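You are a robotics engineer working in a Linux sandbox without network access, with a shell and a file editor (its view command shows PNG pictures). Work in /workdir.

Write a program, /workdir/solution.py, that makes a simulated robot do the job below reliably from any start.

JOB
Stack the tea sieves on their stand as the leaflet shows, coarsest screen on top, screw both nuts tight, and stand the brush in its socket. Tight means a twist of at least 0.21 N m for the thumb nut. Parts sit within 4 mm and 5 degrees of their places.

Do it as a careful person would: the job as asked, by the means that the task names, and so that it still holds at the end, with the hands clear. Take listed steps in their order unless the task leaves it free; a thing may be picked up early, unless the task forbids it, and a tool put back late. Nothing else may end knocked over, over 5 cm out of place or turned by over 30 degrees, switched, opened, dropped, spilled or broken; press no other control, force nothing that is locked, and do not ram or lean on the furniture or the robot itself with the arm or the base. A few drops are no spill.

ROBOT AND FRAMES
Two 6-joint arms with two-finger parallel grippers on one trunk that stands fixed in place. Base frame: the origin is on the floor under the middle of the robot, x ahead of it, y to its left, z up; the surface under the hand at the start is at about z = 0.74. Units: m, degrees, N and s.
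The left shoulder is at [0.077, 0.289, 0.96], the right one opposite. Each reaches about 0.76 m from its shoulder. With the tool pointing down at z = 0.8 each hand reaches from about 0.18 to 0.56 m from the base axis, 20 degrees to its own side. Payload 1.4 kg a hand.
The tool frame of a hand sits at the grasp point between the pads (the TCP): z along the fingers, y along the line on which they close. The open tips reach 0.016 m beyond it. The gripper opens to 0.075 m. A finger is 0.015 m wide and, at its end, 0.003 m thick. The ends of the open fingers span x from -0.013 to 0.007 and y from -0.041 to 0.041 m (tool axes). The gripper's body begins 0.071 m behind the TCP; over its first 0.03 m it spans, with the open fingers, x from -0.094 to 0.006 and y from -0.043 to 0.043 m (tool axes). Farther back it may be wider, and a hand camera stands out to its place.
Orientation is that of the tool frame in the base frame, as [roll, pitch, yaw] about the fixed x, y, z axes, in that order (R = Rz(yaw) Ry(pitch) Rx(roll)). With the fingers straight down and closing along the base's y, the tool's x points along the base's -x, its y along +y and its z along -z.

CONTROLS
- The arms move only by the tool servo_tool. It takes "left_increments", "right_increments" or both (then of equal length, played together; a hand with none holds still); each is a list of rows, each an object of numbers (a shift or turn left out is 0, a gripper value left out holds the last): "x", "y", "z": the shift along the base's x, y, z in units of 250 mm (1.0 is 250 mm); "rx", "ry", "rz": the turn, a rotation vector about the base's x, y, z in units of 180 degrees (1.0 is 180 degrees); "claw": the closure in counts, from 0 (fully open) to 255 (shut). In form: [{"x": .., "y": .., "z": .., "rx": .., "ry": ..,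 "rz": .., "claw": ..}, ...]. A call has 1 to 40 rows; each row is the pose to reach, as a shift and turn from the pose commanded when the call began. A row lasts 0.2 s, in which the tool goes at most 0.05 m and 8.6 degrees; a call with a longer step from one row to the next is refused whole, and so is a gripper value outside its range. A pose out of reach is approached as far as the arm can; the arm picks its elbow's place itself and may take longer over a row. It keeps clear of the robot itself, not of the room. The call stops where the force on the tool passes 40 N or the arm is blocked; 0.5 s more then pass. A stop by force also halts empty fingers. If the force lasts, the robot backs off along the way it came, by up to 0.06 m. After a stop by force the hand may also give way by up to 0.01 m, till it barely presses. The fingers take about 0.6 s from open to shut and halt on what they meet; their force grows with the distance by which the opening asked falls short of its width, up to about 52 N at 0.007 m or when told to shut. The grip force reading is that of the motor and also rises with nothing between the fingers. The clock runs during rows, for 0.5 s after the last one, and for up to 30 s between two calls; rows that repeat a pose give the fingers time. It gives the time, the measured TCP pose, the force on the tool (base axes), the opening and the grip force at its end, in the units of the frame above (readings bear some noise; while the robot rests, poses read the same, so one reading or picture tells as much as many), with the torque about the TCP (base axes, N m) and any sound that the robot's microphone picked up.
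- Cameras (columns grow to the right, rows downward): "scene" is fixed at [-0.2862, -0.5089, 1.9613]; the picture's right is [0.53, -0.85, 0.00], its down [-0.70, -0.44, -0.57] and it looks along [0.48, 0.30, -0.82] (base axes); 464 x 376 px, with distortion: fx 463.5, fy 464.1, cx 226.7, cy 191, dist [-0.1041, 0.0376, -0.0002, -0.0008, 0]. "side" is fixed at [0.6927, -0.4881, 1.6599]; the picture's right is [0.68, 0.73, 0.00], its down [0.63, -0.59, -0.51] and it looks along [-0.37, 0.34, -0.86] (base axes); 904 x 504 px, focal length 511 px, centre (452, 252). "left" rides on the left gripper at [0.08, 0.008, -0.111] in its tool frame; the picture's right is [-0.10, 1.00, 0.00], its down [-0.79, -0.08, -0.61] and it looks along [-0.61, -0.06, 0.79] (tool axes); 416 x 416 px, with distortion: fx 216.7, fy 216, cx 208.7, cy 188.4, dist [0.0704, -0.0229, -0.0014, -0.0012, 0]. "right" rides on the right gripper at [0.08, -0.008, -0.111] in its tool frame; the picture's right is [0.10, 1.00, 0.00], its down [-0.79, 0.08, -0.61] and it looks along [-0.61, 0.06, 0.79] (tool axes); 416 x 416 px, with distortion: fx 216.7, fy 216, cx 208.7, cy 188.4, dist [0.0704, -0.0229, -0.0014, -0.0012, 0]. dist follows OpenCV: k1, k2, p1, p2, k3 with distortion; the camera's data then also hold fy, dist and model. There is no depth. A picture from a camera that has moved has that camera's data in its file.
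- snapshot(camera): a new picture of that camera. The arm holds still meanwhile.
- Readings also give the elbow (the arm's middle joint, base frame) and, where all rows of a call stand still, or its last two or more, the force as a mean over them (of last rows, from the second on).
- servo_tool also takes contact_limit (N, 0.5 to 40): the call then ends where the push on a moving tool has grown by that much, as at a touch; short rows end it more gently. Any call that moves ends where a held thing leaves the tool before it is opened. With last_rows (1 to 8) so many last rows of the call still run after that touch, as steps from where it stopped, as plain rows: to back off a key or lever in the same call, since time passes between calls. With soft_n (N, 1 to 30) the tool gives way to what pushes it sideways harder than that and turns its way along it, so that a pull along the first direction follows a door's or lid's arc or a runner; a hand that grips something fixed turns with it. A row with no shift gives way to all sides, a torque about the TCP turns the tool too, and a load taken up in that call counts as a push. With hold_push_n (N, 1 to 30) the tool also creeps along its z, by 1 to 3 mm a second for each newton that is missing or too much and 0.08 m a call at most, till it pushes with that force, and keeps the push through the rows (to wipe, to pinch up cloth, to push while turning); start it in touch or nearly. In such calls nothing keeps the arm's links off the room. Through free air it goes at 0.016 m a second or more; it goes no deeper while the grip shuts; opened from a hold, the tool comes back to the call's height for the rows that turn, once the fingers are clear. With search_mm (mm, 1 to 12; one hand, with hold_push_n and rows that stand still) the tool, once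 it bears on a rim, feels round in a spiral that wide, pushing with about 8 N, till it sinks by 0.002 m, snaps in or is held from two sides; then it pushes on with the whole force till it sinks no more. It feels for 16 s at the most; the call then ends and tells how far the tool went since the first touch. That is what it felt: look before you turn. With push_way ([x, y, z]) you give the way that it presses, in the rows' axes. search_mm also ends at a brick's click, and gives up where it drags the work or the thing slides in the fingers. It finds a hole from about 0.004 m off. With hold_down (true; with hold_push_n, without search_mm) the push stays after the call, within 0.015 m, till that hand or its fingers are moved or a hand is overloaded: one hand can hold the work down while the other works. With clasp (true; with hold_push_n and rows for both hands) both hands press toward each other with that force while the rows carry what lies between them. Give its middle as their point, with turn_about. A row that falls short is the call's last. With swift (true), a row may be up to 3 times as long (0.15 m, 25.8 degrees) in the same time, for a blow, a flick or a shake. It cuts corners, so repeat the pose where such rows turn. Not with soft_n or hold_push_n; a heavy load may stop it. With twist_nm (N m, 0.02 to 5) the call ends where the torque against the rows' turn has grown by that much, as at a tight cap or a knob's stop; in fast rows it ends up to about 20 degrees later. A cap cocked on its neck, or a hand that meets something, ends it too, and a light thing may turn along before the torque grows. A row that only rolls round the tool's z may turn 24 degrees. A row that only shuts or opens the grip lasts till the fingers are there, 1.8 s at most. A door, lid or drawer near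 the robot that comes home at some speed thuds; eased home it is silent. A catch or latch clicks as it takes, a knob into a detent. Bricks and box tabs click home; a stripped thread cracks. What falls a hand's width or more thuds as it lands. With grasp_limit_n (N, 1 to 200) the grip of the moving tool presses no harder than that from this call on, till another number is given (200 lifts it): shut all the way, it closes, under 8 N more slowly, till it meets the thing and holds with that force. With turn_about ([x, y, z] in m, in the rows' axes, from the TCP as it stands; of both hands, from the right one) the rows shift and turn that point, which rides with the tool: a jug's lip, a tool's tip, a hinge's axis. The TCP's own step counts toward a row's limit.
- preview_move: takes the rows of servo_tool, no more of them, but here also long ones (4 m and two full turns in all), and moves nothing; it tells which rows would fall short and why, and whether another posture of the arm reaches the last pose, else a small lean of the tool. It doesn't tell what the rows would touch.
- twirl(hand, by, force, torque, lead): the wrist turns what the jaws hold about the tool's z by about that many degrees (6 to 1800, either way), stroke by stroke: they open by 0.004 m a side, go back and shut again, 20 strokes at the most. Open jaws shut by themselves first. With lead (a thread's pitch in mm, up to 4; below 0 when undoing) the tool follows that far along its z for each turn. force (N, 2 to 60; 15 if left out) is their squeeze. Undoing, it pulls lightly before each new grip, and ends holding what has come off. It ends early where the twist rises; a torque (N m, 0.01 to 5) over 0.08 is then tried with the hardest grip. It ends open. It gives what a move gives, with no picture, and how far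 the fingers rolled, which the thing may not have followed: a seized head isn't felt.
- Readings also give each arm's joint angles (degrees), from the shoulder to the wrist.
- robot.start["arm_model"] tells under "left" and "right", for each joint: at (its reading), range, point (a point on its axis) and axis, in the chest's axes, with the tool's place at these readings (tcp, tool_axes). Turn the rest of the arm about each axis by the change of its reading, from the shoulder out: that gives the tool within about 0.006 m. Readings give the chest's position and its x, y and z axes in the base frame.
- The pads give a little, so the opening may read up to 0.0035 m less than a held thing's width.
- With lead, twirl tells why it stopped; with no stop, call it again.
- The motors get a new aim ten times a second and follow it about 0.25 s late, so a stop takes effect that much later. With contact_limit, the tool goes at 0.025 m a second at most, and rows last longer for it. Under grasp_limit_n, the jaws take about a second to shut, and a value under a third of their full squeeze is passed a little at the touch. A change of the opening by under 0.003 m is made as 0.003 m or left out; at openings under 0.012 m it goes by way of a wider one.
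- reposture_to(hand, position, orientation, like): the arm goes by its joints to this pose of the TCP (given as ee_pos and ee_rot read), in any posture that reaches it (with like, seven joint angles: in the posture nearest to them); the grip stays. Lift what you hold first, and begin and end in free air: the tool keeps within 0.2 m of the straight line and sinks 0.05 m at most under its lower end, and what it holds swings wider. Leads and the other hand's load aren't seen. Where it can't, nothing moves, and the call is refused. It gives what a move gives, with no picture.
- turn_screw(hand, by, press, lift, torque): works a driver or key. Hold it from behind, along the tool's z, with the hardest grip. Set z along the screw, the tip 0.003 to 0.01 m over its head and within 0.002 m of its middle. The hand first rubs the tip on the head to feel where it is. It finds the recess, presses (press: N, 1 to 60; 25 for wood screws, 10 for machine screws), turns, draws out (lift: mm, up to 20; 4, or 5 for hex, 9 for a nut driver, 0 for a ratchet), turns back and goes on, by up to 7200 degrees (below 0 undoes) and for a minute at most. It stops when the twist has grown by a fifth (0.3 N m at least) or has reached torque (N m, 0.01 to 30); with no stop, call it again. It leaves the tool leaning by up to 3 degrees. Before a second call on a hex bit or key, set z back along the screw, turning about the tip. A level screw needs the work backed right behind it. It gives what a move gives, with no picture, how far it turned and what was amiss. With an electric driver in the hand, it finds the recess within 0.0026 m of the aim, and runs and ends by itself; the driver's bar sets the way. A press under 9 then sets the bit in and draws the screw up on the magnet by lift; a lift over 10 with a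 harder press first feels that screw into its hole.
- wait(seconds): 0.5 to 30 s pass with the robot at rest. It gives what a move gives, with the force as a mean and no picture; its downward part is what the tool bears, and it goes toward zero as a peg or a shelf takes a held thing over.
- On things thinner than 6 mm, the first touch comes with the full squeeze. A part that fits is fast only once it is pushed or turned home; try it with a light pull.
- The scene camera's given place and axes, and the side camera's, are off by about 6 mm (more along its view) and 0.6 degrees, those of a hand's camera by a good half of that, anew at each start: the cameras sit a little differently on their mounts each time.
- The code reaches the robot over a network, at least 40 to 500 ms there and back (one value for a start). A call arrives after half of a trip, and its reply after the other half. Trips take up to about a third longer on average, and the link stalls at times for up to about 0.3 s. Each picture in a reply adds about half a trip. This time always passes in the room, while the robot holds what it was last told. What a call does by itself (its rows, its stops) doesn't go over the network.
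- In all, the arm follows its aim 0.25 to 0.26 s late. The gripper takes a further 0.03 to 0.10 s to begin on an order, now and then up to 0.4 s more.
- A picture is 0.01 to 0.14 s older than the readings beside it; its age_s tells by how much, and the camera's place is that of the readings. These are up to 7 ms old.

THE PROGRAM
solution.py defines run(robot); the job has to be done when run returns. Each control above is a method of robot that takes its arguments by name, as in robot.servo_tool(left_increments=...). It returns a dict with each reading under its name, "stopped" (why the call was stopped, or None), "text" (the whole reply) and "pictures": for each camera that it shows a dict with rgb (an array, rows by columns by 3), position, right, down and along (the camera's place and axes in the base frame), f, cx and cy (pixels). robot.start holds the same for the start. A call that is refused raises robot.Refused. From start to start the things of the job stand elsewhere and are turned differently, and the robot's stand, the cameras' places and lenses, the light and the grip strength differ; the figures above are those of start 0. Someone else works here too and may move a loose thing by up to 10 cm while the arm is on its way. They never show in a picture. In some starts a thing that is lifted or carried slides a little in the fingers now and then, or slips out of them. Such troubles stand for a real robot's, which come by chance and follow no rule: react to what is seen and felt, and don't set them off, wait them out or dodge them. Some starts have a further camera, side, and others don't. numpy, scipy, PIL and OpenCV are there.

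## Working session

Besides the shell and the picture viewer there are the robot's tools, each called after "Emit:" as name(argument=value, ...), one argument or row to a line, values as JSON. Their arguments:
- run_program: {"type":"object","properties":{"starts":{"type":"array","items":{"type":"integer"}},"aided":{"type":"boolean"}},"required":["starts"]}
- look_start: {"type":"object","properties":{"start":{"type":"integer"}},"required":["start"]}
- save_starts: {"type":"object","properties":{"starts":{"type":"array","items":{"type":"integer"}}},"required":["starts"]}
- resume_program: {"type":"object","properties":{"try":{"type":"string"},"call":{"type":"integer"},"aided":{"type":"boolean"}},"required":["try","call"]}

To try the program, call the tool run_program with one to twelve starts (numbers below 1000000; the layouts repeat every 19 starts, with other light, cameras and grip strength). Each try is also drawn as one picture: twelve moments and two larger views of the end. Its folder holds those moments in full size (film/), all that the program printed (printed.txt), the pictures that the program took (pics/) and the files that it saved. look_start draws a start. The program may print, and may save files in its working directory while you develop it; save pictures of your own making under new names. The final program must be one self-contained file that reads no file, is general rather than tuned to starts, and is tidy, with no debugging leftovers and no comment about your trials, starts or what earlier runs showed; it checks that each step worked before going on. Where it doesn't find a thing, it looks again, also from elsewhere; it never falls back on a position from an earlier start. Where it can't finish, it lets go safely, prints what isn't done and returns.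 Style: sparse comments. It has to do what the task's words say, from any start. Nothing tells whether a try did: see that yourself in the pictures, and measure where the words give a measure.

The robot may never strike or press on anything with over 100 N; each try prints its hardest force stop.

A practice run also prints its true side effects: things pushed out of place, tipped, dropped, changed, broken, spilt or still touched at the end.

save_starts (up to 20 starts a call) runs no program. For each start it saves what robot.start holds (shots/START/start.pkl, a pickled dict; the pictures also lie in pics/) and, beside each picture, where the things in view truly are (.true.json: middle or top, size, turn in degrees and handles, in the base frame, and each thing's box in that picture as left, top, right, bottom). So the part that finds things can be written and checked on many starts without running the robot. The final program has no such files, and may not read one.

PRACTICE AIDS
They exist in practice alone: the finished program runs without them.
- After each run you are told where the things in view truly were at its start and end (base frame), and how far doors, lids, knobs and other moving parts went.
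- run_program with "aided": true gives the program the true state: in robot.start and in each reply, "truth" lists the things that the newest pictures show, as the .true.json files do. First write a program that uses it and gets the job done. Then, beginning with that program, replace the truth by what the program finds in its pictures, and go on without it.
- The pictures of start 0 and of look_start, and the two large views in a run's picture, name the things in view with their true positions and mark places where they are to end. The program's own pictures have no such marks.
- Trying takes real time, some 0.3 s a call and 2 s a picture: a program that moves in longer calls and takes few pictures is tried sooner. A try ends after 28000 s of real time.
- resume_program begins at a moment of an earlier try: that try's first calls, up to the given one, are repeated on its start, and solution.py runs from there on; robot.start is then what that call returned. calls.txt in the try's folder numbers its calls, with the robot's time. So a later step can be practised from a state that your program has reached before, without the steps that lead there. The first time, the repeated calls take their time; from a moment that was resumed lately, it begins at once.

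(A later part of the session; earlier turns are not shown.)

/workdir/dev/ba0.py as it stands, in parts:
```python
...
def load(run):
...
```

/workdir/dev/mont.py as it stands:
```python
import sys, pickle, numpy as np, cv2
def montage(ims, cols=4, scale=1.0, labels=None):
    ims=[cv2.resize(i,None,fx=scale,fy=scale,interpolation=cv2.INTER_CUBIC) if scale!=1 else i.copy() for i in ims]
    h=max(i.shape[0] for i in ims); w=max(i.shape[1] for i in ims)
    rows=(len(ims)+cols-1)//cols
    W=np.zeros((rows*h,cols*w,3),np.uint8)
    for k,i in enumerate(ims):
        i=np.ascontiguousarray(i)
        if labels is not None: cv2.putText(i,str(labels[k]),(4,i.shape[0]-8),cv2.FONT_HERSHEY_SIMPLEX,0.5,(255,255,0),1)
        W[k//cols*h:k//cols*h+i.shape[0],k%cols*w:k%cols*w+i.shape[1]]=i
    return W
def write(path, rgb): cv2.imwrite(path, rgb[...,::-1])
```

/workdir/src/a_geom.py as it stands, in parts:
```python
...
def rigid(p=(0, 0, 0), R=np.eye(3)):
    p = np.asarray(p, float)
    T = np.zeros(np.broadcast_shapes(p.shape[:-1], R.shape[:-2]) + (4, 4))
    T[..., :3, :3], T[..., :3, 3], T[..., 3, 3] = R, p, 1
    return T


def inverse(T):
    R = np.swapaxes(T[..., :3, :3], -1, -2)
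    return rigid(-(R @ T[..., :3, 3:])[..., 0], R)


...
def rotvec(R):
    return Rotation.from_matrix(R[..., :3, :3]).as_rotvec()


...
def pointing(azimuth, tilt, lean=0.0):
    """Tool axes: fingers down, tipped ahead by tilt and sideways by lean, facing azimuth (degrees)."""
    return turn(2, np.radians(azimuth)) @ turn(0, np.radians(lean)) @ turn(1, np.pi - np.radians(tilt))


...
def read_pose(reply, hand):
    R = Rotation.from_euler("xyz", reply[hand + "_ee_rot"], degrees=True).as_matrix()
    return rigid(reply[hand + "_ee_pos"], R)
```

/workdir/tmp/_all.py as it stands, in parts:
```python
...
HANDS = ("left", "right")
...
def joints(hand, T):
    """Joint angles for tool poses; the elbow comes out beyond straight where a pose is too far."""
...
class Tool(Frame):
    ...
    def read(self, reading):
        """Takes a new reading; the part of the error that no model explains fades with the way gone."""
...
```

View /workdir/tmp/a.png

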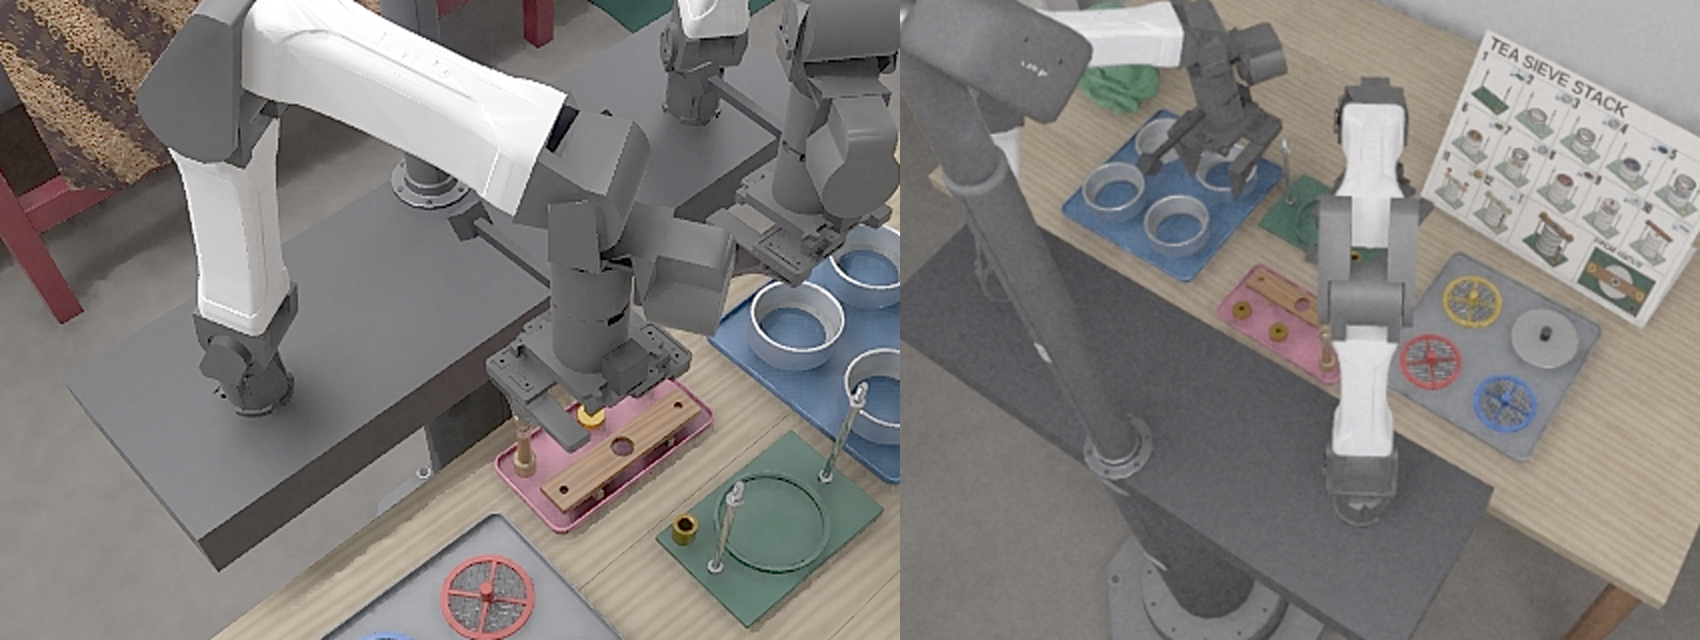

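```bash
cd /workdir; cat > tmp/x.py <<'E'
import cv2,numpy as np,pickle
st=pickle.load(open('shots/0/start.pkl','rb'))
def ray(cam,u,v):
    s=st['pictures'][cam]
    K=np.array([[s['f'],0,s['cx']],[0,s.get('fy',s['f']),s['cy']],[0,0,1]])
    x,y=cv2.undistortPoints(np.array([[[u,v]]],float),K,np.array(s.get('dist',np.zeros(5)),float))[0,0]
    d=x*np.array(s['right'])+y*np.array(s['down'])+np.array(s['along']); return np.array(s['position']),d/np.linalg.norm(d)
def tri(a,b):
    (p,d),(q,e)=a,b
    t=np.linalg.lstsq(np.c_[d,-e],q-p,rcond=None)[0]; return p+t[0]*d,q+t[1]*e
print(tri(ray('side',270,270.5),ray('scene',296,300)))
def at(r,z): p,d=r; return p+d*(z-p[2])/d[2]
for z in (.88,.89,.9): print(z,at(ray('side',270,270.5),z),at(ray('side',203,191),z),at(ray('side',445,150),z),at(ray('scene',28,171),z))
p,d=ray('side',280,286)
for z in (.82,.84,.85): print(z,at((p,d),z))
E
python3 tmp/x.py; python3 - <<'E'
import pickle
L,M=pickle.load(open('/workdir/runs/007_start12/log.pkl','rb'))
for k,e in enumerate(L):
    ks=[x for x in e[2] if 'reach' in x]
    if ks: print(k,ks,e[2][ks[0]], e[2].get('left_ee_pos'),e[2].get('left_ee_rot'),e[2].get('right_ee_pos'),e[2].get('right_ee_rot'))
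E
```

```text
(array([ 0.16538648, -0.432717  ,  0.87147146]), array([ 0.16537129, -0.42830415,  0.8717916 ]))
0.88 [ 0.1710905  -0.43331609  0.88      ] [-0.06227463 -0.43235108  0.88      ] [ 0.17583047 -0.02632389  0.88      ] [0.09398227 0.42771909 0.88      ]
0.89 [ 0.17777866 -0.43401853  0.89      ] [-0.05259423 -0.4330659   0.89      ] [ 0.18245785 -0.03224485  0.89      ] [0.09046629 0.41905712 0.89      ]
0.9 [ 0.18446682 -0.43472098  0.9       ] [-0.04291382 -0.43378072  0.9       ] [ 0.18908524 -0.03816582  0.9       ] [0.08695032 0.41039515 0.9       ]
0.82 [ 0.17100445 -0.43339376  0.82      ]
0.84 [ 0.18342725 -0.43469645  0.84      ]
0.85 [ 0.18963865 -0.43534779  0.85      ]
54 ['left hand out of reach, approached as far as the arm can'] row 3 (row 3: the arm would meet the robot's body; short by 0.011 m and 0.0 degrees) [0.2394, 0.0284, 0.8002] [-174.3, 23.2, 165.2] [0.2808, -0.4214, 0.9995] [179.9, 7.9, -171.7]
55 ['left hand out of reach, approached as far as the arm can'] row 1 (row 1: the arm would meet the robot's body; short by 0.006 m and 0.0 degrees) [0.2394, 0.0284, 0.8002] [-174.3, 23.2, 165.2] [0.2808, -0.4214, 0.9995] [179.9, 7.9, -171.7]
56 ['left hand out of reach, approached as far as the arm can'] row 1 (row 1: the arm would meet the robot's body; short by 0.006 m and 0.0 degrees) [0.2394, 0.0284, 0.8002] [-174.3, 23.2, 165.2] [0.2808, -0.4214, 0.9995] [179.9, 7.9, -171.7]
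57 ['left hand out of reach, approached as far as the arm can'] row 1 (row 1: the arm would meet the robot's body; short by 0.005 m and 0.0 degrees) [0.2394, 0.0284, 0.8001] [-174.3, 23.2, 165.2] [0.2808, -0.4214, 0.9995] [179.9, 7.9, -171.7]
59 ['left hand out of reach, approached as far as the arm can'] row 1 (row 1: the arm would meet the robot's body; short by 0.006 m and 0.0 degrees) [0.2393, 0.0285, 0.8001] [-174.4, 23.2, 165.2] [0.2809, -0.4215, 0.9995] [179.9, 7.9, -171.7]
60 ['left hand out of reach, approached as far as the arm can'] row 1 (row 1: the arm would meet the robot's body; short by 0.01 m and 0.0 degrees) [0.2393, 0.0285, 0.8001] [-174.4, 23.2, 165.2] [0.2809, -0.4215, 0.9995] [179.9, 7.9, -171.7]
61 ['left hand out of reach, approached as far as the arm can'] row 1 (row 1: the arm would meet the robot's body; short by 0.01 m and 0.0 degrees) [0.2393, 0.0285, 0.8] [-174.4, 23.2, 165.2] [0.2809, -0.4215, 0.9995] [179.9, 7.9, -171.7]
```

```bash
cd /workdir; cat > dev/p1.py <<'E'
def main(R):
    def rows(h,poses):
        A=read_pose(R.start,h)
        return [dict(zip(("x","y","z","rx","ry","rz"),np.r_[(T-A)[:3,3]/.25,rotvec(T@inverse(A))/np.pi].tolist())) for T in poses]
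    def probe(h,a,b,az,tilt,lean=0,n=36):
        Rm=pointing(az,tilt,lean); P=[rigid((a[0],a[1],.98),Rm)]+[rigid(p,Rm) for p in np.linspace(a,b,n)]
        r=R.preview_move(**{h+'_increments':rows(h,P)})
        print(h,a,b,az,tilt,lean,r['text'][:330].replace('\n',' | '))
    probe('left',(.12,.05,.95),(.12,.05,.845),-60,0)
    probe('left',(.26,.1,.84),(.155,.1,.84),0,0)
    probe('left',(.26,.1,.77),(.155,.1,.77),-90,0)
    probe('left',(.36,.1,.77),(.255,.1,.77),0,25)
    probe('left',(.26,.1,.77),(.155,.1,.77),-90,25)
    probe('left',(.24,.1,.87),(.24,.1,.765),0,25)
    probe('left',(.30,.1,.77),(.195,.1,.77),0,0)
E
cat src/a_geom.py dev/devrun.py dev/p1.py > solution.py
python3 - <<'E'
import json,glob
for s in range(19):
    tr={}
    for f in glob.glob(f'/workdir/shots/{s}/pics/*.true.json'):
        d=json.load(open(f)); d=d if isinstance(d,list) else d['things']
        for t in d: tr[(t['name'],round(t['centre'][0],2),round(t['centre'][1],2))]=t
    print(s,' '.join(f"{t['name'].split()[-1]}({t['centre'][0]:.3f},{t['centre'][1]:.3f}{','+str(t['yaw']) if t['name'] in ('sieve stand','clamp bar') else ''})" for k,t in sorted(tr.items()) if t['name'] in('thumb nut','screen brush','sieve stand','clamp bar')))
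E
```

```text
0 bar(0.304,-0.043,-92.0) brush(0.245,-0.126) stand(0.464,0.011,-92.0) nut(0.250,-0.036) nut(0.252,0.034)
1 bar(0.310,0.090,-90.0) brush(0.254,0.005) stand(0.442,0.083,-93.0) nut(0.255,0.095) nut(0.255,0.165)
2 bar(0.410,0.140,-90.0) brush(0.354,0.055) stand(0.556,0.157,-83.0) nut(0.355,0.145) nut(0.355,0.215)
3 bar(0.354,0.077,-91.0) brush(0.296,-0.007) stand(0.512,0.105,91.0) nut(0.299,0.083) nut(0.300,0.153)
4 bar(0.310,0.040,-90.0) brush(0.254,-0.045) stand(0.443,0.030,-85.0) nut(0.255,0.045) nut(0.255,0.115)
5 bar(0.460,0.054,-89.0) brush(0.405,-0.032) stand(0.593,0.024,-82.0) nut(0.404,0.128) nut(0.405,0.058)
6 bar(0.310,0.140,-90.0) brush(0.254,0.055) stand(0.429,0.137,-93.0) nut(0.255,0.145) nut(0.255,0.215)
7 bar(0.357,0.152,-91.0) brush(0.300,0.067) stand(0.501,0.154,-83.0) nut(0.302,0.157) nut(0.303,0.227)
8 bar(0.403,0.155,-86.0) brush(0.354,0.066) stand(0.562,0.155,-92.0) nut(0.343,0.225) nut(0.348,0.156)
9 bar(0.403,-0.063,-85.0) brush(0.354,-0.152) stand(0.527,-0.062,-91.0) nut(0.342,0.008) nut(0.348,-0.062)
10 bar(0.360,0.040,-90.0) brush(0.304,-0.045) stand(0.490,0.033,-82.0) nut(0.305,0.045) nut(0.305,0.115)
11 bar(0.410,0.090,-90.0) brush(0.354,0.005) stand(0.547,0.115,-92.0) nut(0.355,0.095) nut(0.355,0.165)
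12 bar(0.310,0.040,-90.0) brush(0.254,-0.045) stand(0.458,0.045,-92.0) nut(0.255,0.045) nut(0.255,0.115)
13 bar(0.310,0.040,-90.0) brush(0.254,-0.045) stand(0.438,0.019,-85.0) nut(0.255,0.045) nut(0.255,0.115)
14 bar(0.306,0.036,-91.0) brush(0.248,-0.048) stand(0.442,0.023,-93.0) nut(0.251,0.042) nut(0.252,0.112)
15 bar(0.410,-0.010,-90.0) brush(0.354,-0.095) stand(0.533,-0.012,-88.0) nut(0.355,-0.005) nut(0.355,0.065)
16 bar(0.252,0.033,-88.0) brush(0.198,-0.053) stand(0.453,0.101,3.0) nut(0.197,0.037) nut(0.195,0.107)
17 bar(0.360,-0.060,-90.0) brush(0.304,-0.145) stand(0.503,-0.043,-89.0) nut(0.305,-0.055) nut(0.305,0.015)
18 bar(0.410,0.040,-90.0) brush(0.354,-0.045) stand(0.547,0.028,-85.0) nut(0.355,0.045) nut(0.355,0.115)
```

Emit:
run_program(
  starts=[0],
)

```text
start 0: the program ran to its end; ended at 2 s after 7 calls; force stops 0; side effects: none; picture: runs/008_start0/film.png
truly, at the start (base frame, m): sieve stand middle [0.464, 0.011, 0.825], turned -92.0 degrees; catch pan middle [0.451, 0.341, 0.759], turned 90.0 degrees; sieve ring middle [0.319, 0.341, 0.765], turned 90.0 degrees; fine screen middle [0.33, -0.378, 0.756], turned 89.0 degrees; sieve ring middle [0.319, 0.209, 0.765], turned 90.0 degrees; medium screen middle [0.458, -0.255, 0.756], turned 109.0 degrees; sieve ring middle [0.451, 0.209, 0.765], turned 90.0 degrees; coarse screen middle [0.333, -0.252, 0.756], turned 129.0 degrees; sieve lid middle [0.454, -0.38, 0.761], turned 89.0 degrees; clamp bar middle [0.304, -0.043, 0.761], turned -92.0 degrees; screen brush middle [0.245, -0.126, 0.794], turned 88.0 degrees; thumb nut middle [0.252, 0.034, 0.752], turned 88.0 degrees; thumb nut middle [0.25, -0.036, 0.752], turned 88.0 degrees; clamp tray middle [0.279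, -0.042, 0.752], turned -92.0 degrees; ring tray middle [0.385, 0.275, 0.746], turned -90.0 degrees; screen tray middle [0.394, -0.317, 0.746], turned -91.0 degrees
truly, at the end (base frame, m): sieve stand middle [0.464, 0.011, 0.825], turned -92.0 degrees; catch pan middle [0.451, 0.341, 0.759], turned 90.0 degrees; sieve ring middle [0.319, 0.341, 0.765], turned 90.0 degrees; fine screen middle [0.33, -0.378, 0.756], turned 89.0 degrees; sieve ring middle [0.319, 0.209, 0.765], turned 90.0 degrees; medium screen middle [0.458, -0.255, 0.756], turned 109.0 degrees; sieve ring middle [0.451, 0.209, 0.765], turned 90.0 degrees; coarse screen middle [0.333, -0.252, 0.756], turned 129.0 degrees; sieve lid middle [0.454, -0.38, 0.761], turned 89.0 degrees; clamp bar middle [0.304, -0.043, 0.761], turned -92.0 degrees; screen brush middle [0.245, -0.126, 0.794], turned 88.0 degrees; thumb nut middle [0.252, 0.034, 0.752], turned 88.0 degrees; thumb nut middle [0.25, -0.036, 0.752], turned 88.0 degrees; clamp tray middle [0.279, -0.042, 0.752], turned -92.0 degrees; ring tray middle [0.385, 0.275, 0.746], turned -90.0 degrees; screen tray middle [0.394, -0.317, 0.746], turned -91.0 degrees
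left (0.12, 0.05, 0.95) (0.12, 0.05, 0.845) -60 0 0 left hand would fall short: row 28, 29, 30, 31, 32, 33, 34, 35, 36, 37 (row 28: the arm would meet the robot's body; short by 0.004 m and 0.0 degrees; no clear posture reaches the last pose from here)
left (0.26, 0.1, 0.84) (0.155, 0.1, 0.84) 0 0 0 left hand would fall short: row 33, 34, 35, 36, 37 (row 33: the arm would meet the robot's body; short by 0.004 m and 0.0 degrees; no clear posture reaches the last pose from here)
left (0.26, 0.1, 0.77) (0.155, 0.1, 0.77) -90 0 0 left hand would fall short: row 14, 15, 16, 17, 18, 19, 20, 21, 22, 23, 24, 25, 26, 27, 28, 29, 30, 31, 32, 33, 34, 35, 36, 37 (row 14: the arm would meet the robot's body; short by 0.004 m and 0.0 degrees; no clear posture reaches the last pose from here)
left (0.36, 0.1, 0.77) (0.255, 0.1, 0.77) 0 25 0 left hand would fall short: row 20, 21, 22, 23, 24, 25, 26, 27, 28, 29, 30, 31, 32, 33, 34, 35, 36, 37 (row 20: the arm would meet the robot's body; short by 0.003 m and 0.0 degrees; no clear posture reaches the last pose from here; it does with the tool turned by [-19.0, 21.0, -9.0] degrees about the base axes)
left (0.26, 0.1, 0.77) (0.155, 0.1, 0.77) -90 25 0 left hand would fall short: row 14, 15, 16, 17, 18, 19, 20, 21, 22, 23, 24, 25, 26, 27, 28, 29, 30, 31, 32, 33, 34, 35, 36, 37 (row 14: the arm would meet the robot's body; short by 0.004 m and 0.0 degrees; no clear posture reaches the last pose from here)
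left (0.24, 0.1, 0.87) (0.24, 0.1, 0.765) 0 25 0 left hand would fall short: row 26, 27, 28, 29, 30, 31, 32, 33, 34, 35, 36, 37 (row 26: the arm would meet the robot's body; short by 0.003 m and 0.0 degrees; no clear posture reaches the last pose from here; it does with the tool turned by [0.0, 30.0, 0.0] degrees about the base axes)
left (0.3, 0.1, 0.77) (0.195, 0.1, 0.77) 0 0 0 every row is in reach
calls 7 real 3
```

```bash
cd /workdir
cat runs/007_start0/printed.txt | head -60
```

```text
mark 14
pan 3.48 left [-0.006 -0.049  0.028 30.   ]
  at grasp [ 0.2 -0.1  0.6] True
  held 0.0045 31.2 True 0.79 [ 1.6 -0.5 -0.5] 2.2
no route 22
no route 23
no route 24
no route 21
  place az 307 0.64
   over [-4.1 -7.9 17.9] tilt 1.5 q 0.78 0.85 [-0.7, 0.3, 0.3] ([0.456, 0.016, 0.783], 39.0, 2)
   near [ 1.  -0.3  8.3] tilt 1.4 q 0.8 0.82 [-1.8, 0.9, -1.6] ([0.463, 0.011, 0.774], 39.0, 1)
   down [-4.8 -0.   7.2] tilt 2.6 q 0.81 0.86 [-0.1, -0.9, -0.8] ([0.465, 0.011, 0.771], 39.0, 1)
   left [-1.6 -1.   2.1] tilt 0.6 q 0.91 0.74 [-0.1, 0.2, -2.3] ([0.464, 0.011, 0.765], 39.0, 0)
mark 45
ring 3.66 left [-0.006 -0.049  0.04  30.   ]
  at grasp [-0.3 -0.6  0.7] True
  held 0.0046 31.0 True 0.74 [ 2.7 -0.5 -1. ] 2.2
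no route 23
no route 24
no route 25
no route 22
no route 26
no route 21
  place az 256 0.62
Traceback (most recent call last):
  File "solution.py", line 1223, in run
    try: main(R)
         ~~~~^^^
  File "solution.py", line 1236, in main
    mark(R, job); job.install(thing, seat)
                  ~~~~~~~~~~~^^^^^^^^^^^^^
  File "solution.py", line 1177, in install
    self.put(hand, thing, seat, grasp, keep)
    ~~~~~~~~^^^^^^^^^^^^^^^^^^^^^^^^^^^^^^^^
  File "solution.py", line 1154, in put
    hand.travel(target(seat.entry + 0.02))
    ~~~~~~~~~~~^^^^^^^^^^^^^^^^^^^^^^^^^^^
  File "solution.py", line 997, in travel
    raise Trouble("no free way for the %s hand" % self.name)
<run_path>.Trouble: no free way for the left hand
calls 55 real 178
```

```bash
cd /workdir; export OMP_NUM_THREADS=1; V=1 N=6 python3 dev/rp.py 007_start0 20 46 2 2>&1 | tail -22
```

```text
mark 14
pan 3.48 left [-0.006 -0.049  0.028 30.   ]
 @ 21 pan:0.84/0.49/3/209 ring:0.85/0.50/0/184 ring:0.97/0.55/0/67
  at grasp [ 0.2 -0.1  0.6] True
 @ 26 pan:0.79/0.47/1/176 ring:0.91/0.57/1/205 ring:0.96/0.51/0/69
  held 0.0045 31.2 True 0.79 [ 1.6 -0.5 -0.5] 2.2
no route 22
no route 23
no route 24
no route 21
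  place az 307 0.64
 @ 32 stand:0.85/0.25/0/192 pan:0.78/0.40/1/176 fine screen:0.89/0.43/0/54 medium screen:1.00/0.62/0/42 coarse screen:0.96/0.56/2/74 bar:0.86/0.29/7/81
   over [-4.1 -7.9 17.9] tilt 1.5 q 0.78 0.85 [-0.7, 0.3, 0.3] ([0.456, 0.016, 0.783], 39.0, 2)
 @ 37 stand:0.82/0.23/3/201 pan:0.80/0.43/2/174 fine screen:0.91/0.44/1/55 medium screen:0.98/0.59/0/47 coarse screen:0.96/0.56/1/74 lid:0.85/0.67/1/46 bar:0.87/0.20/9/59
   near [ 1.  -0.3  8.3] tilt 1.4 q 0.8 0.82 [-1.8, 0.9, -1.6] ([0.463, 0.011, 0.774], 39.0, 1)
 @ 42 stand:0.86/0.24/0/216 pan:0.81/0.43/0/174 fine screen:0.85/0.40/1/56 medium screen:0.96/0.59/0/51 coarse screen:0.97/0.53/1/70 lid:0.88/0.59/0/48 bar:0.79/0.16/8/47
   down [-4.8 -0.   7.2] tilt 2.6 q 0.81 0.86 [-0.1, -0.9, -0.8] ([0.465, 0.011, 0.771], 39.0, 1)
 @ 45 stand:0.74/0.23/27/287 pan:0.91/0.51/11/197 fine screen:0.93/0.46/1/57 medium screen:0.96/0.60/1/47 coarse screen:0.97/0.56/1/73 bar:0.99/0.11/3/48!
   left [-1.6 -1.   2.1] tilt 0.6 q 0.91 0.74 [-0.1, 0.2, -2.3] ([0.464, 0.011, 0.765], 39.0, 0)
mark 45
ring 3.66 left [-0.006 -0.049  0.04  30.   ]
```

View /workdir/tmp/a.png

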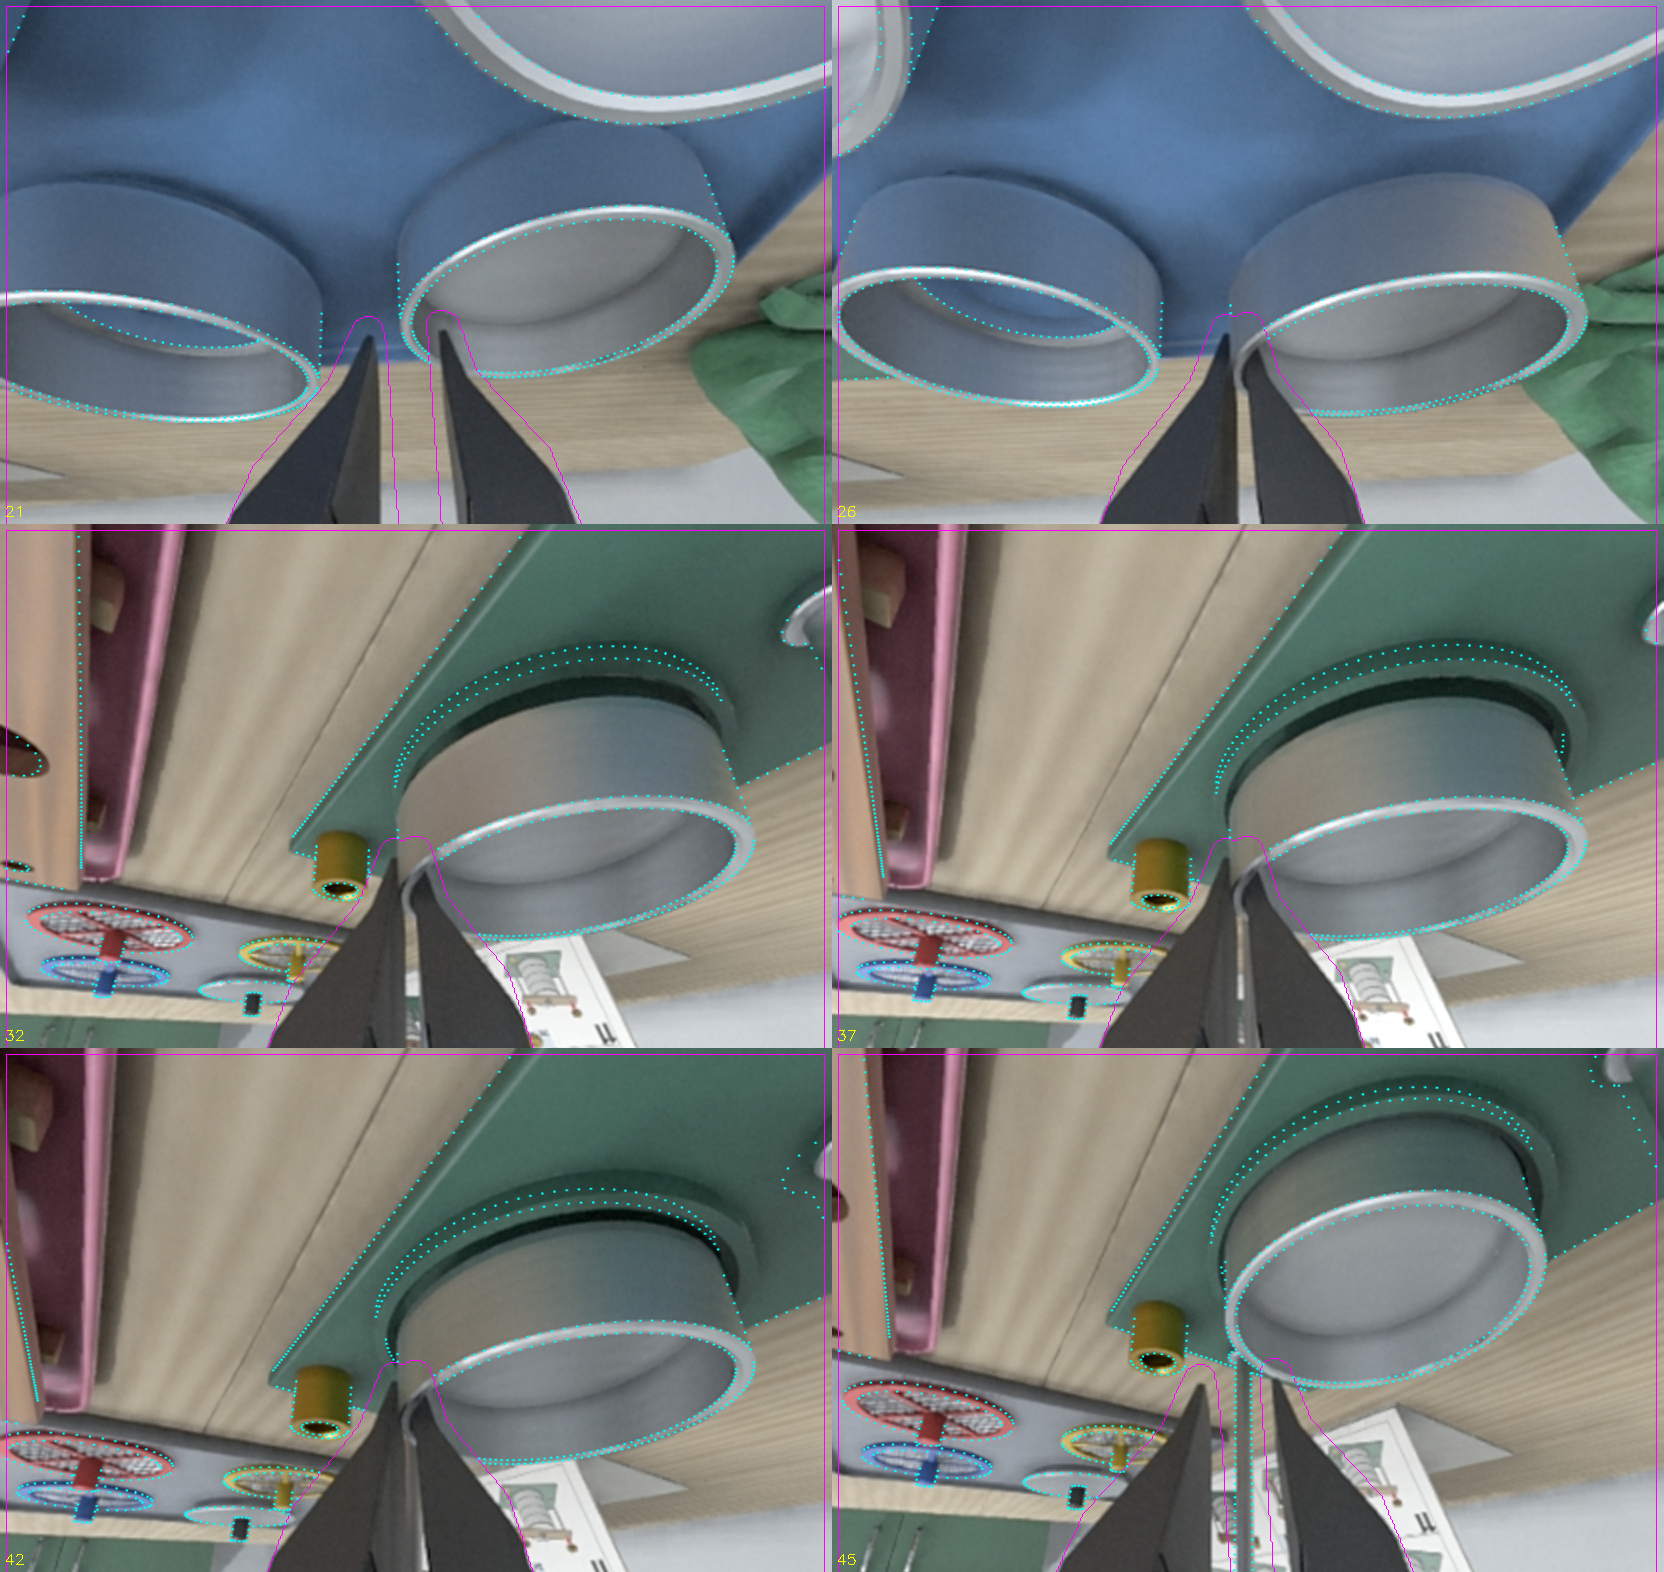

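```bash
cd /workdir; cat > dev/lagdata.py <<'E'
exec(open('/workdir/dev/lib.py').read())
def lagdata(run):
    L=pickle.load(open(f'/workdir/runs/{run}/log.pkl','rb')); L=L[0] if isinstance(L,tuple) else L
    aim={h:read_pose(L[0][2],h) for h in HANDS}; out=[]
    for k,(n,kw,r) in enumerate(L):
        if n!='servo_tool': continue
        for h in HANDS:
            rows=kw.get(h+'_increments')
            if not rows: continue
            w=rows[-1]; g=lambda c: w.get(c,0)
            A=aim[h]; T=rigid(A[:3,3]+.25*np.array([g('x'),g('y'),g('z')]),Rotation.from_rotvec(np.pi*np.array([g('rx'),g('ry'),g('rz')])).as_matrix()@A[:3,:3])
            bad=r['stopped'] or any('out of reach' in x for x in r)
            aim[h]=read_pose(r,h) if bad else T
            out.append((k,h,joints(h,A),joints(h,T),joints(h,read_pose(r,h)),T,read_pose(r,h),r[h+'_ft_force'],bad,len(rows)))
    return out
if __name__=='__main__':
    for k,h,q0,q1,q,T,Rd,f,bad,n in lagdata(sys.argv[1]):
        if int(sys.argv[2])<=k<=int(sys.argv[3]): print(k,h[0],n,'dcmd',np.degrees(q1-q0),'lag',np.degrees(q1-q),'mm',(T-Rd)[:3,3]*1e3,f,'BAD' if bad else '')
E
python3 dev/lagdata.py 007_start0 14 56
```

```text
14 r 5 dcmd [-16.14 -12.14  12.14   3.8   -4.3  -30.98] lag [ 0.01 -0.22  0.11  0.11 -0.3  -0.16] mm [-0.5   1.16  0.38] [1.4, -0.4, 0.4] 
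15 l 11 dcmd [-27.75  26.95  16.97 -66.01  -6.96 -38.05] lag [ 0.06  0.46 -0.13 -0.55 -0.09 -0.18] mm [ 1.92  0.5  -1.73] [0.2, 0.6, -0.2] 
17 l 4 dcmd [-0.1   3.18  1.27 -4.52 -0.17  0.04] lag [-0.09  0.59 -0.13 -0.35 -0.31 -0.1 ] mm [ 0.56  0.23 -2.85] [3.1, -1.0, -1.5] 
18 l 2 dcmd [-0.07  0.6  -0.1  -0.39 -0.29 -0.11] lag [-0.01  0.28 -0.23 -0.36 -0.13  0.02] mm [ 2.26  0.28 -0.42] [-1.1, 0.3, 1.3] 
19 l 2 dcmd [ 0.09 -0.31 -0.09 -0.02  0.19  0.13] lag [-0.03  0.   -0.22  0.09 -0.09  0.12] mm [1.17 0.16 0.81] [-0.2, 0.1, -0.6] 
20 l 2 dcmd [-0.02 -0.27  0.01  0.45  0.04  0.1 ] lag [-0.08 -0.29 -0.17  0.43 -0.07  0.01] mm [ 0.37 -0.37  2.11] [1.3, -0.5, -1.6] 
22 l 4 dcmd [-0.02  2.66  0.94 -3.61 -0.11 -0.02] lag [ 0.04  0.31  0.16 -0.34  0.16  0.04] mm [-0.85 -0.12 -2.29] [0.1, -0.4, 0.4] 
23 l 2 dcmd [ 0.22  0.54  0.37 -0.76  0.38  0.07] lag [ 0.09  0.2   0.22 -0.42  0.29  0.06] mm [-0.62 -0.17 -1.73] [0.4, 0.6, 0.6] 
24 l 2 dcmd [0. 0. 0. 0. 0. 0.] lag [ 0.14  0.12  0.02 -0.14  0.25  0.19] mm [-0.02  0.33 -0.73] [0.9, 0.0, 0.9] 
25 l 6 dcmd [-0.14 -6.33 -2.25  8.59 -0.25 -0.19] lag [ 0.01 -0.99 -0.47 -0.42 -0.12  0.06] mm [7.79 0.25 8.8 ] [-1.1, -0.2, -3.4] 
27 l 3 dcmd [ 0.06 -5.53 -3.95 11.31  0.25 -0.05] lag [ 0.11 -0.55 -0.79 -0.19 -0.25  0.09] mm [7.02 1.34 7.31] [-6.2, 0.1, -2.0] 
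28 l 10 dcmd [-40.    12.2  -19.49  13.86 -16.96 -36.93] lag [-0.08  0.07 -0.85  0.36 -1.15 -0.21] mm [ 4.3  -0.3   3.75] [0.1, -0.2, -2.0] 
29 l 3 dcmd [ -1.2   10.58 -17.57   7.33  -0.4   -1.19] lag [-0.12  0.3  -1.23  0.37 -1.07 -0.19] mm [ 4.74 -1.62  3.82] [-2.2, 2.7, -2.1] 
30 l 9 dcmd [  4.71  -4.95   9.95 -13.4   26.95  53.11] lag [ 0.09 -0.84 -0.62 -0.49 -0.12  0.42] mm [ 6.71 -3.44 10.26] [-0.8, 0.3, -2.0] 
31 l 3 dcmd [-0.03  4.73  4.39 -9.14 -0.02 -0.03] lag [ 0.15 -0.29 -0.5  -0.83  0.04  0.51] mm [ 6.85 -3.46  5.54] [-0.7, 0.3, 0.3] 
33 l 4 dcmd [ 0.12  2.1  -0.45 -1.09  0.4  -0.55] lag [ 0.08 -0.05 -0.67 -0.7   0.05  0.02] mm [ 6.17 -4.11  4.28] [-2.2, 2.7, 0.5] 
34 l 2 dcmd [ 0.09 -0.02 -0.72 -0.66  0.06  0.07] lag [ 0.16 -0.25 -0.7  -0.95  0.1   0.07] mm [ 7.97 -4.71  6.46] [-1.3, 1.4, -2.1] 
35 l 2 dcmd [ 0.09 -0.18 -0.06 -0.22  0.06  0.08] lag [ 0.2  -0.45 -0.67 -1.05  0.1   0.12] mm [ 8.85 -4.91  8.11] [-1.7, 0.5, -1.5] 
36 l 2 dcmd [ 0.04 -0.2   0.03 -0.09  0.    0.05] lag [ 0.27 -0.63 -0.63 -1.05  0.19  0.21] mm [ 9.33 -4.82  9.43] [-1.8, 0.9, -1.6] 
38 l 2 dcmd [ 0.31 -0.28  0.35 -0.23  0.43 -0.14] lag [ 0.18 -0.89 -0.44 -0.87 -0.04  0.08] mm [ 8.26 -4.14 10.3 ] [2.2, -1.8, -2.0] 
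39 l 2 dcmd [-0.08 -0.11 -0.15  0.48 -0.1  -0.13] lag [ 0.26 -0.82 -0.65 -0.61 -0.14 -0.09] mm [ 8.8  -3.6  10.45] [2.4, -1.4, -5.0] 
40 l 2 dcmd [ 0.08  0.08 -0.22  0.26 -0.1  -0.17] lag [ 0.15 -0.73 -0.99 -0.2  -0.16  0.12] mm [ 8.58 -4.24 10.91] [1.1, -1.5, -2.5] 
41 l 4 dcmd [-0.11  1.39  0.19 -1.43 -0.02  0.22] lag [ 0.1  -0.22 -0.32 -1.13 -0.21  0.31] mm [ 6.97 -3.19  4.5 ] [-0.1, -0.9, -0.8] 
43 l 2 dcmd [0. 0. 0. 0. 0. 0.] lag [ 0.09 -0.14 -0.58 -0.14 -0.2   0.28] mm [ 4.77 -1.69  4.  ] [-0.9, 0.5, -0.1] 
44 l 5 dcmd [-0.05 -3.75 -1.77  6.4   0.22 -0.25] lag [-0.02 -0.33 -0.67  0.59 -0.03 -0.06] mm [ 1.9  -1.59  5.33] [-0.1, 0.2, -2.3] 
46 l 5 dcmd [  4.03 -20.25  27.11  -5.6    2.01   3.64] lag [ 0.15 -0.57  0.65 -0.26  0.27  0.42] mm [-1.2   1.44  0.87] [1.1, -1.5, 0.3] 
47 l 5 dcmd [17.56  1.21  2.67 -3.14  0.51  5.47] lag [ 0.27  0.18 -0.06  0.08  0.39  0.58] mm [ 0.12  1.06 -0.85] [-1.2, -0.7, 0.3] 
49 l 4 dcmd [ 0.05  3.11  1.46 -4.57  0.2   0.19] lag [ 0.32  0.3   0.23 -0.32  0.6   0.59] mm [-0.67  1.03 -2.36] [1.6, -0.5, 1.3] 
50 l 2 dcmd [ 0.31  0.31  0.26 -0.39  0.54  0.53] lag [ 0.35  0.33  0.31 -0.4   0.52  0.2 ] mm [-1.05  1.24 -2.77] [-0.4, -0.6, 0.6] 
52 l 5 dcmd [ 0.12  2.79  1.3  -4.19  0.03 -0.3 ] lag [ 0.32  0.04  0.69 -0.82  0.49 -0.  ] mm [-1.45  1.09 -2.02] [-0.2, -1.3, 1.4] 
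53 l 2 dcmd [0. 0. 0. 0. 0. 0.] lag [ 0.26  0.01  0.18 -0.28  0.44  0.3 ] mm [ 0.15  0.59 -0.32] [0.1, -0.3, 0.8] 
54 l 6 dcmd [-0.23 -5.97 -2.86  8.97 -0.43 -0.28] lag [-0.04 -0.84 -0.84 -0.23 -0.05 -0.07] mm [ 8.55 -2.52  9.06] [0.0, -0.4, -2.7] 
```

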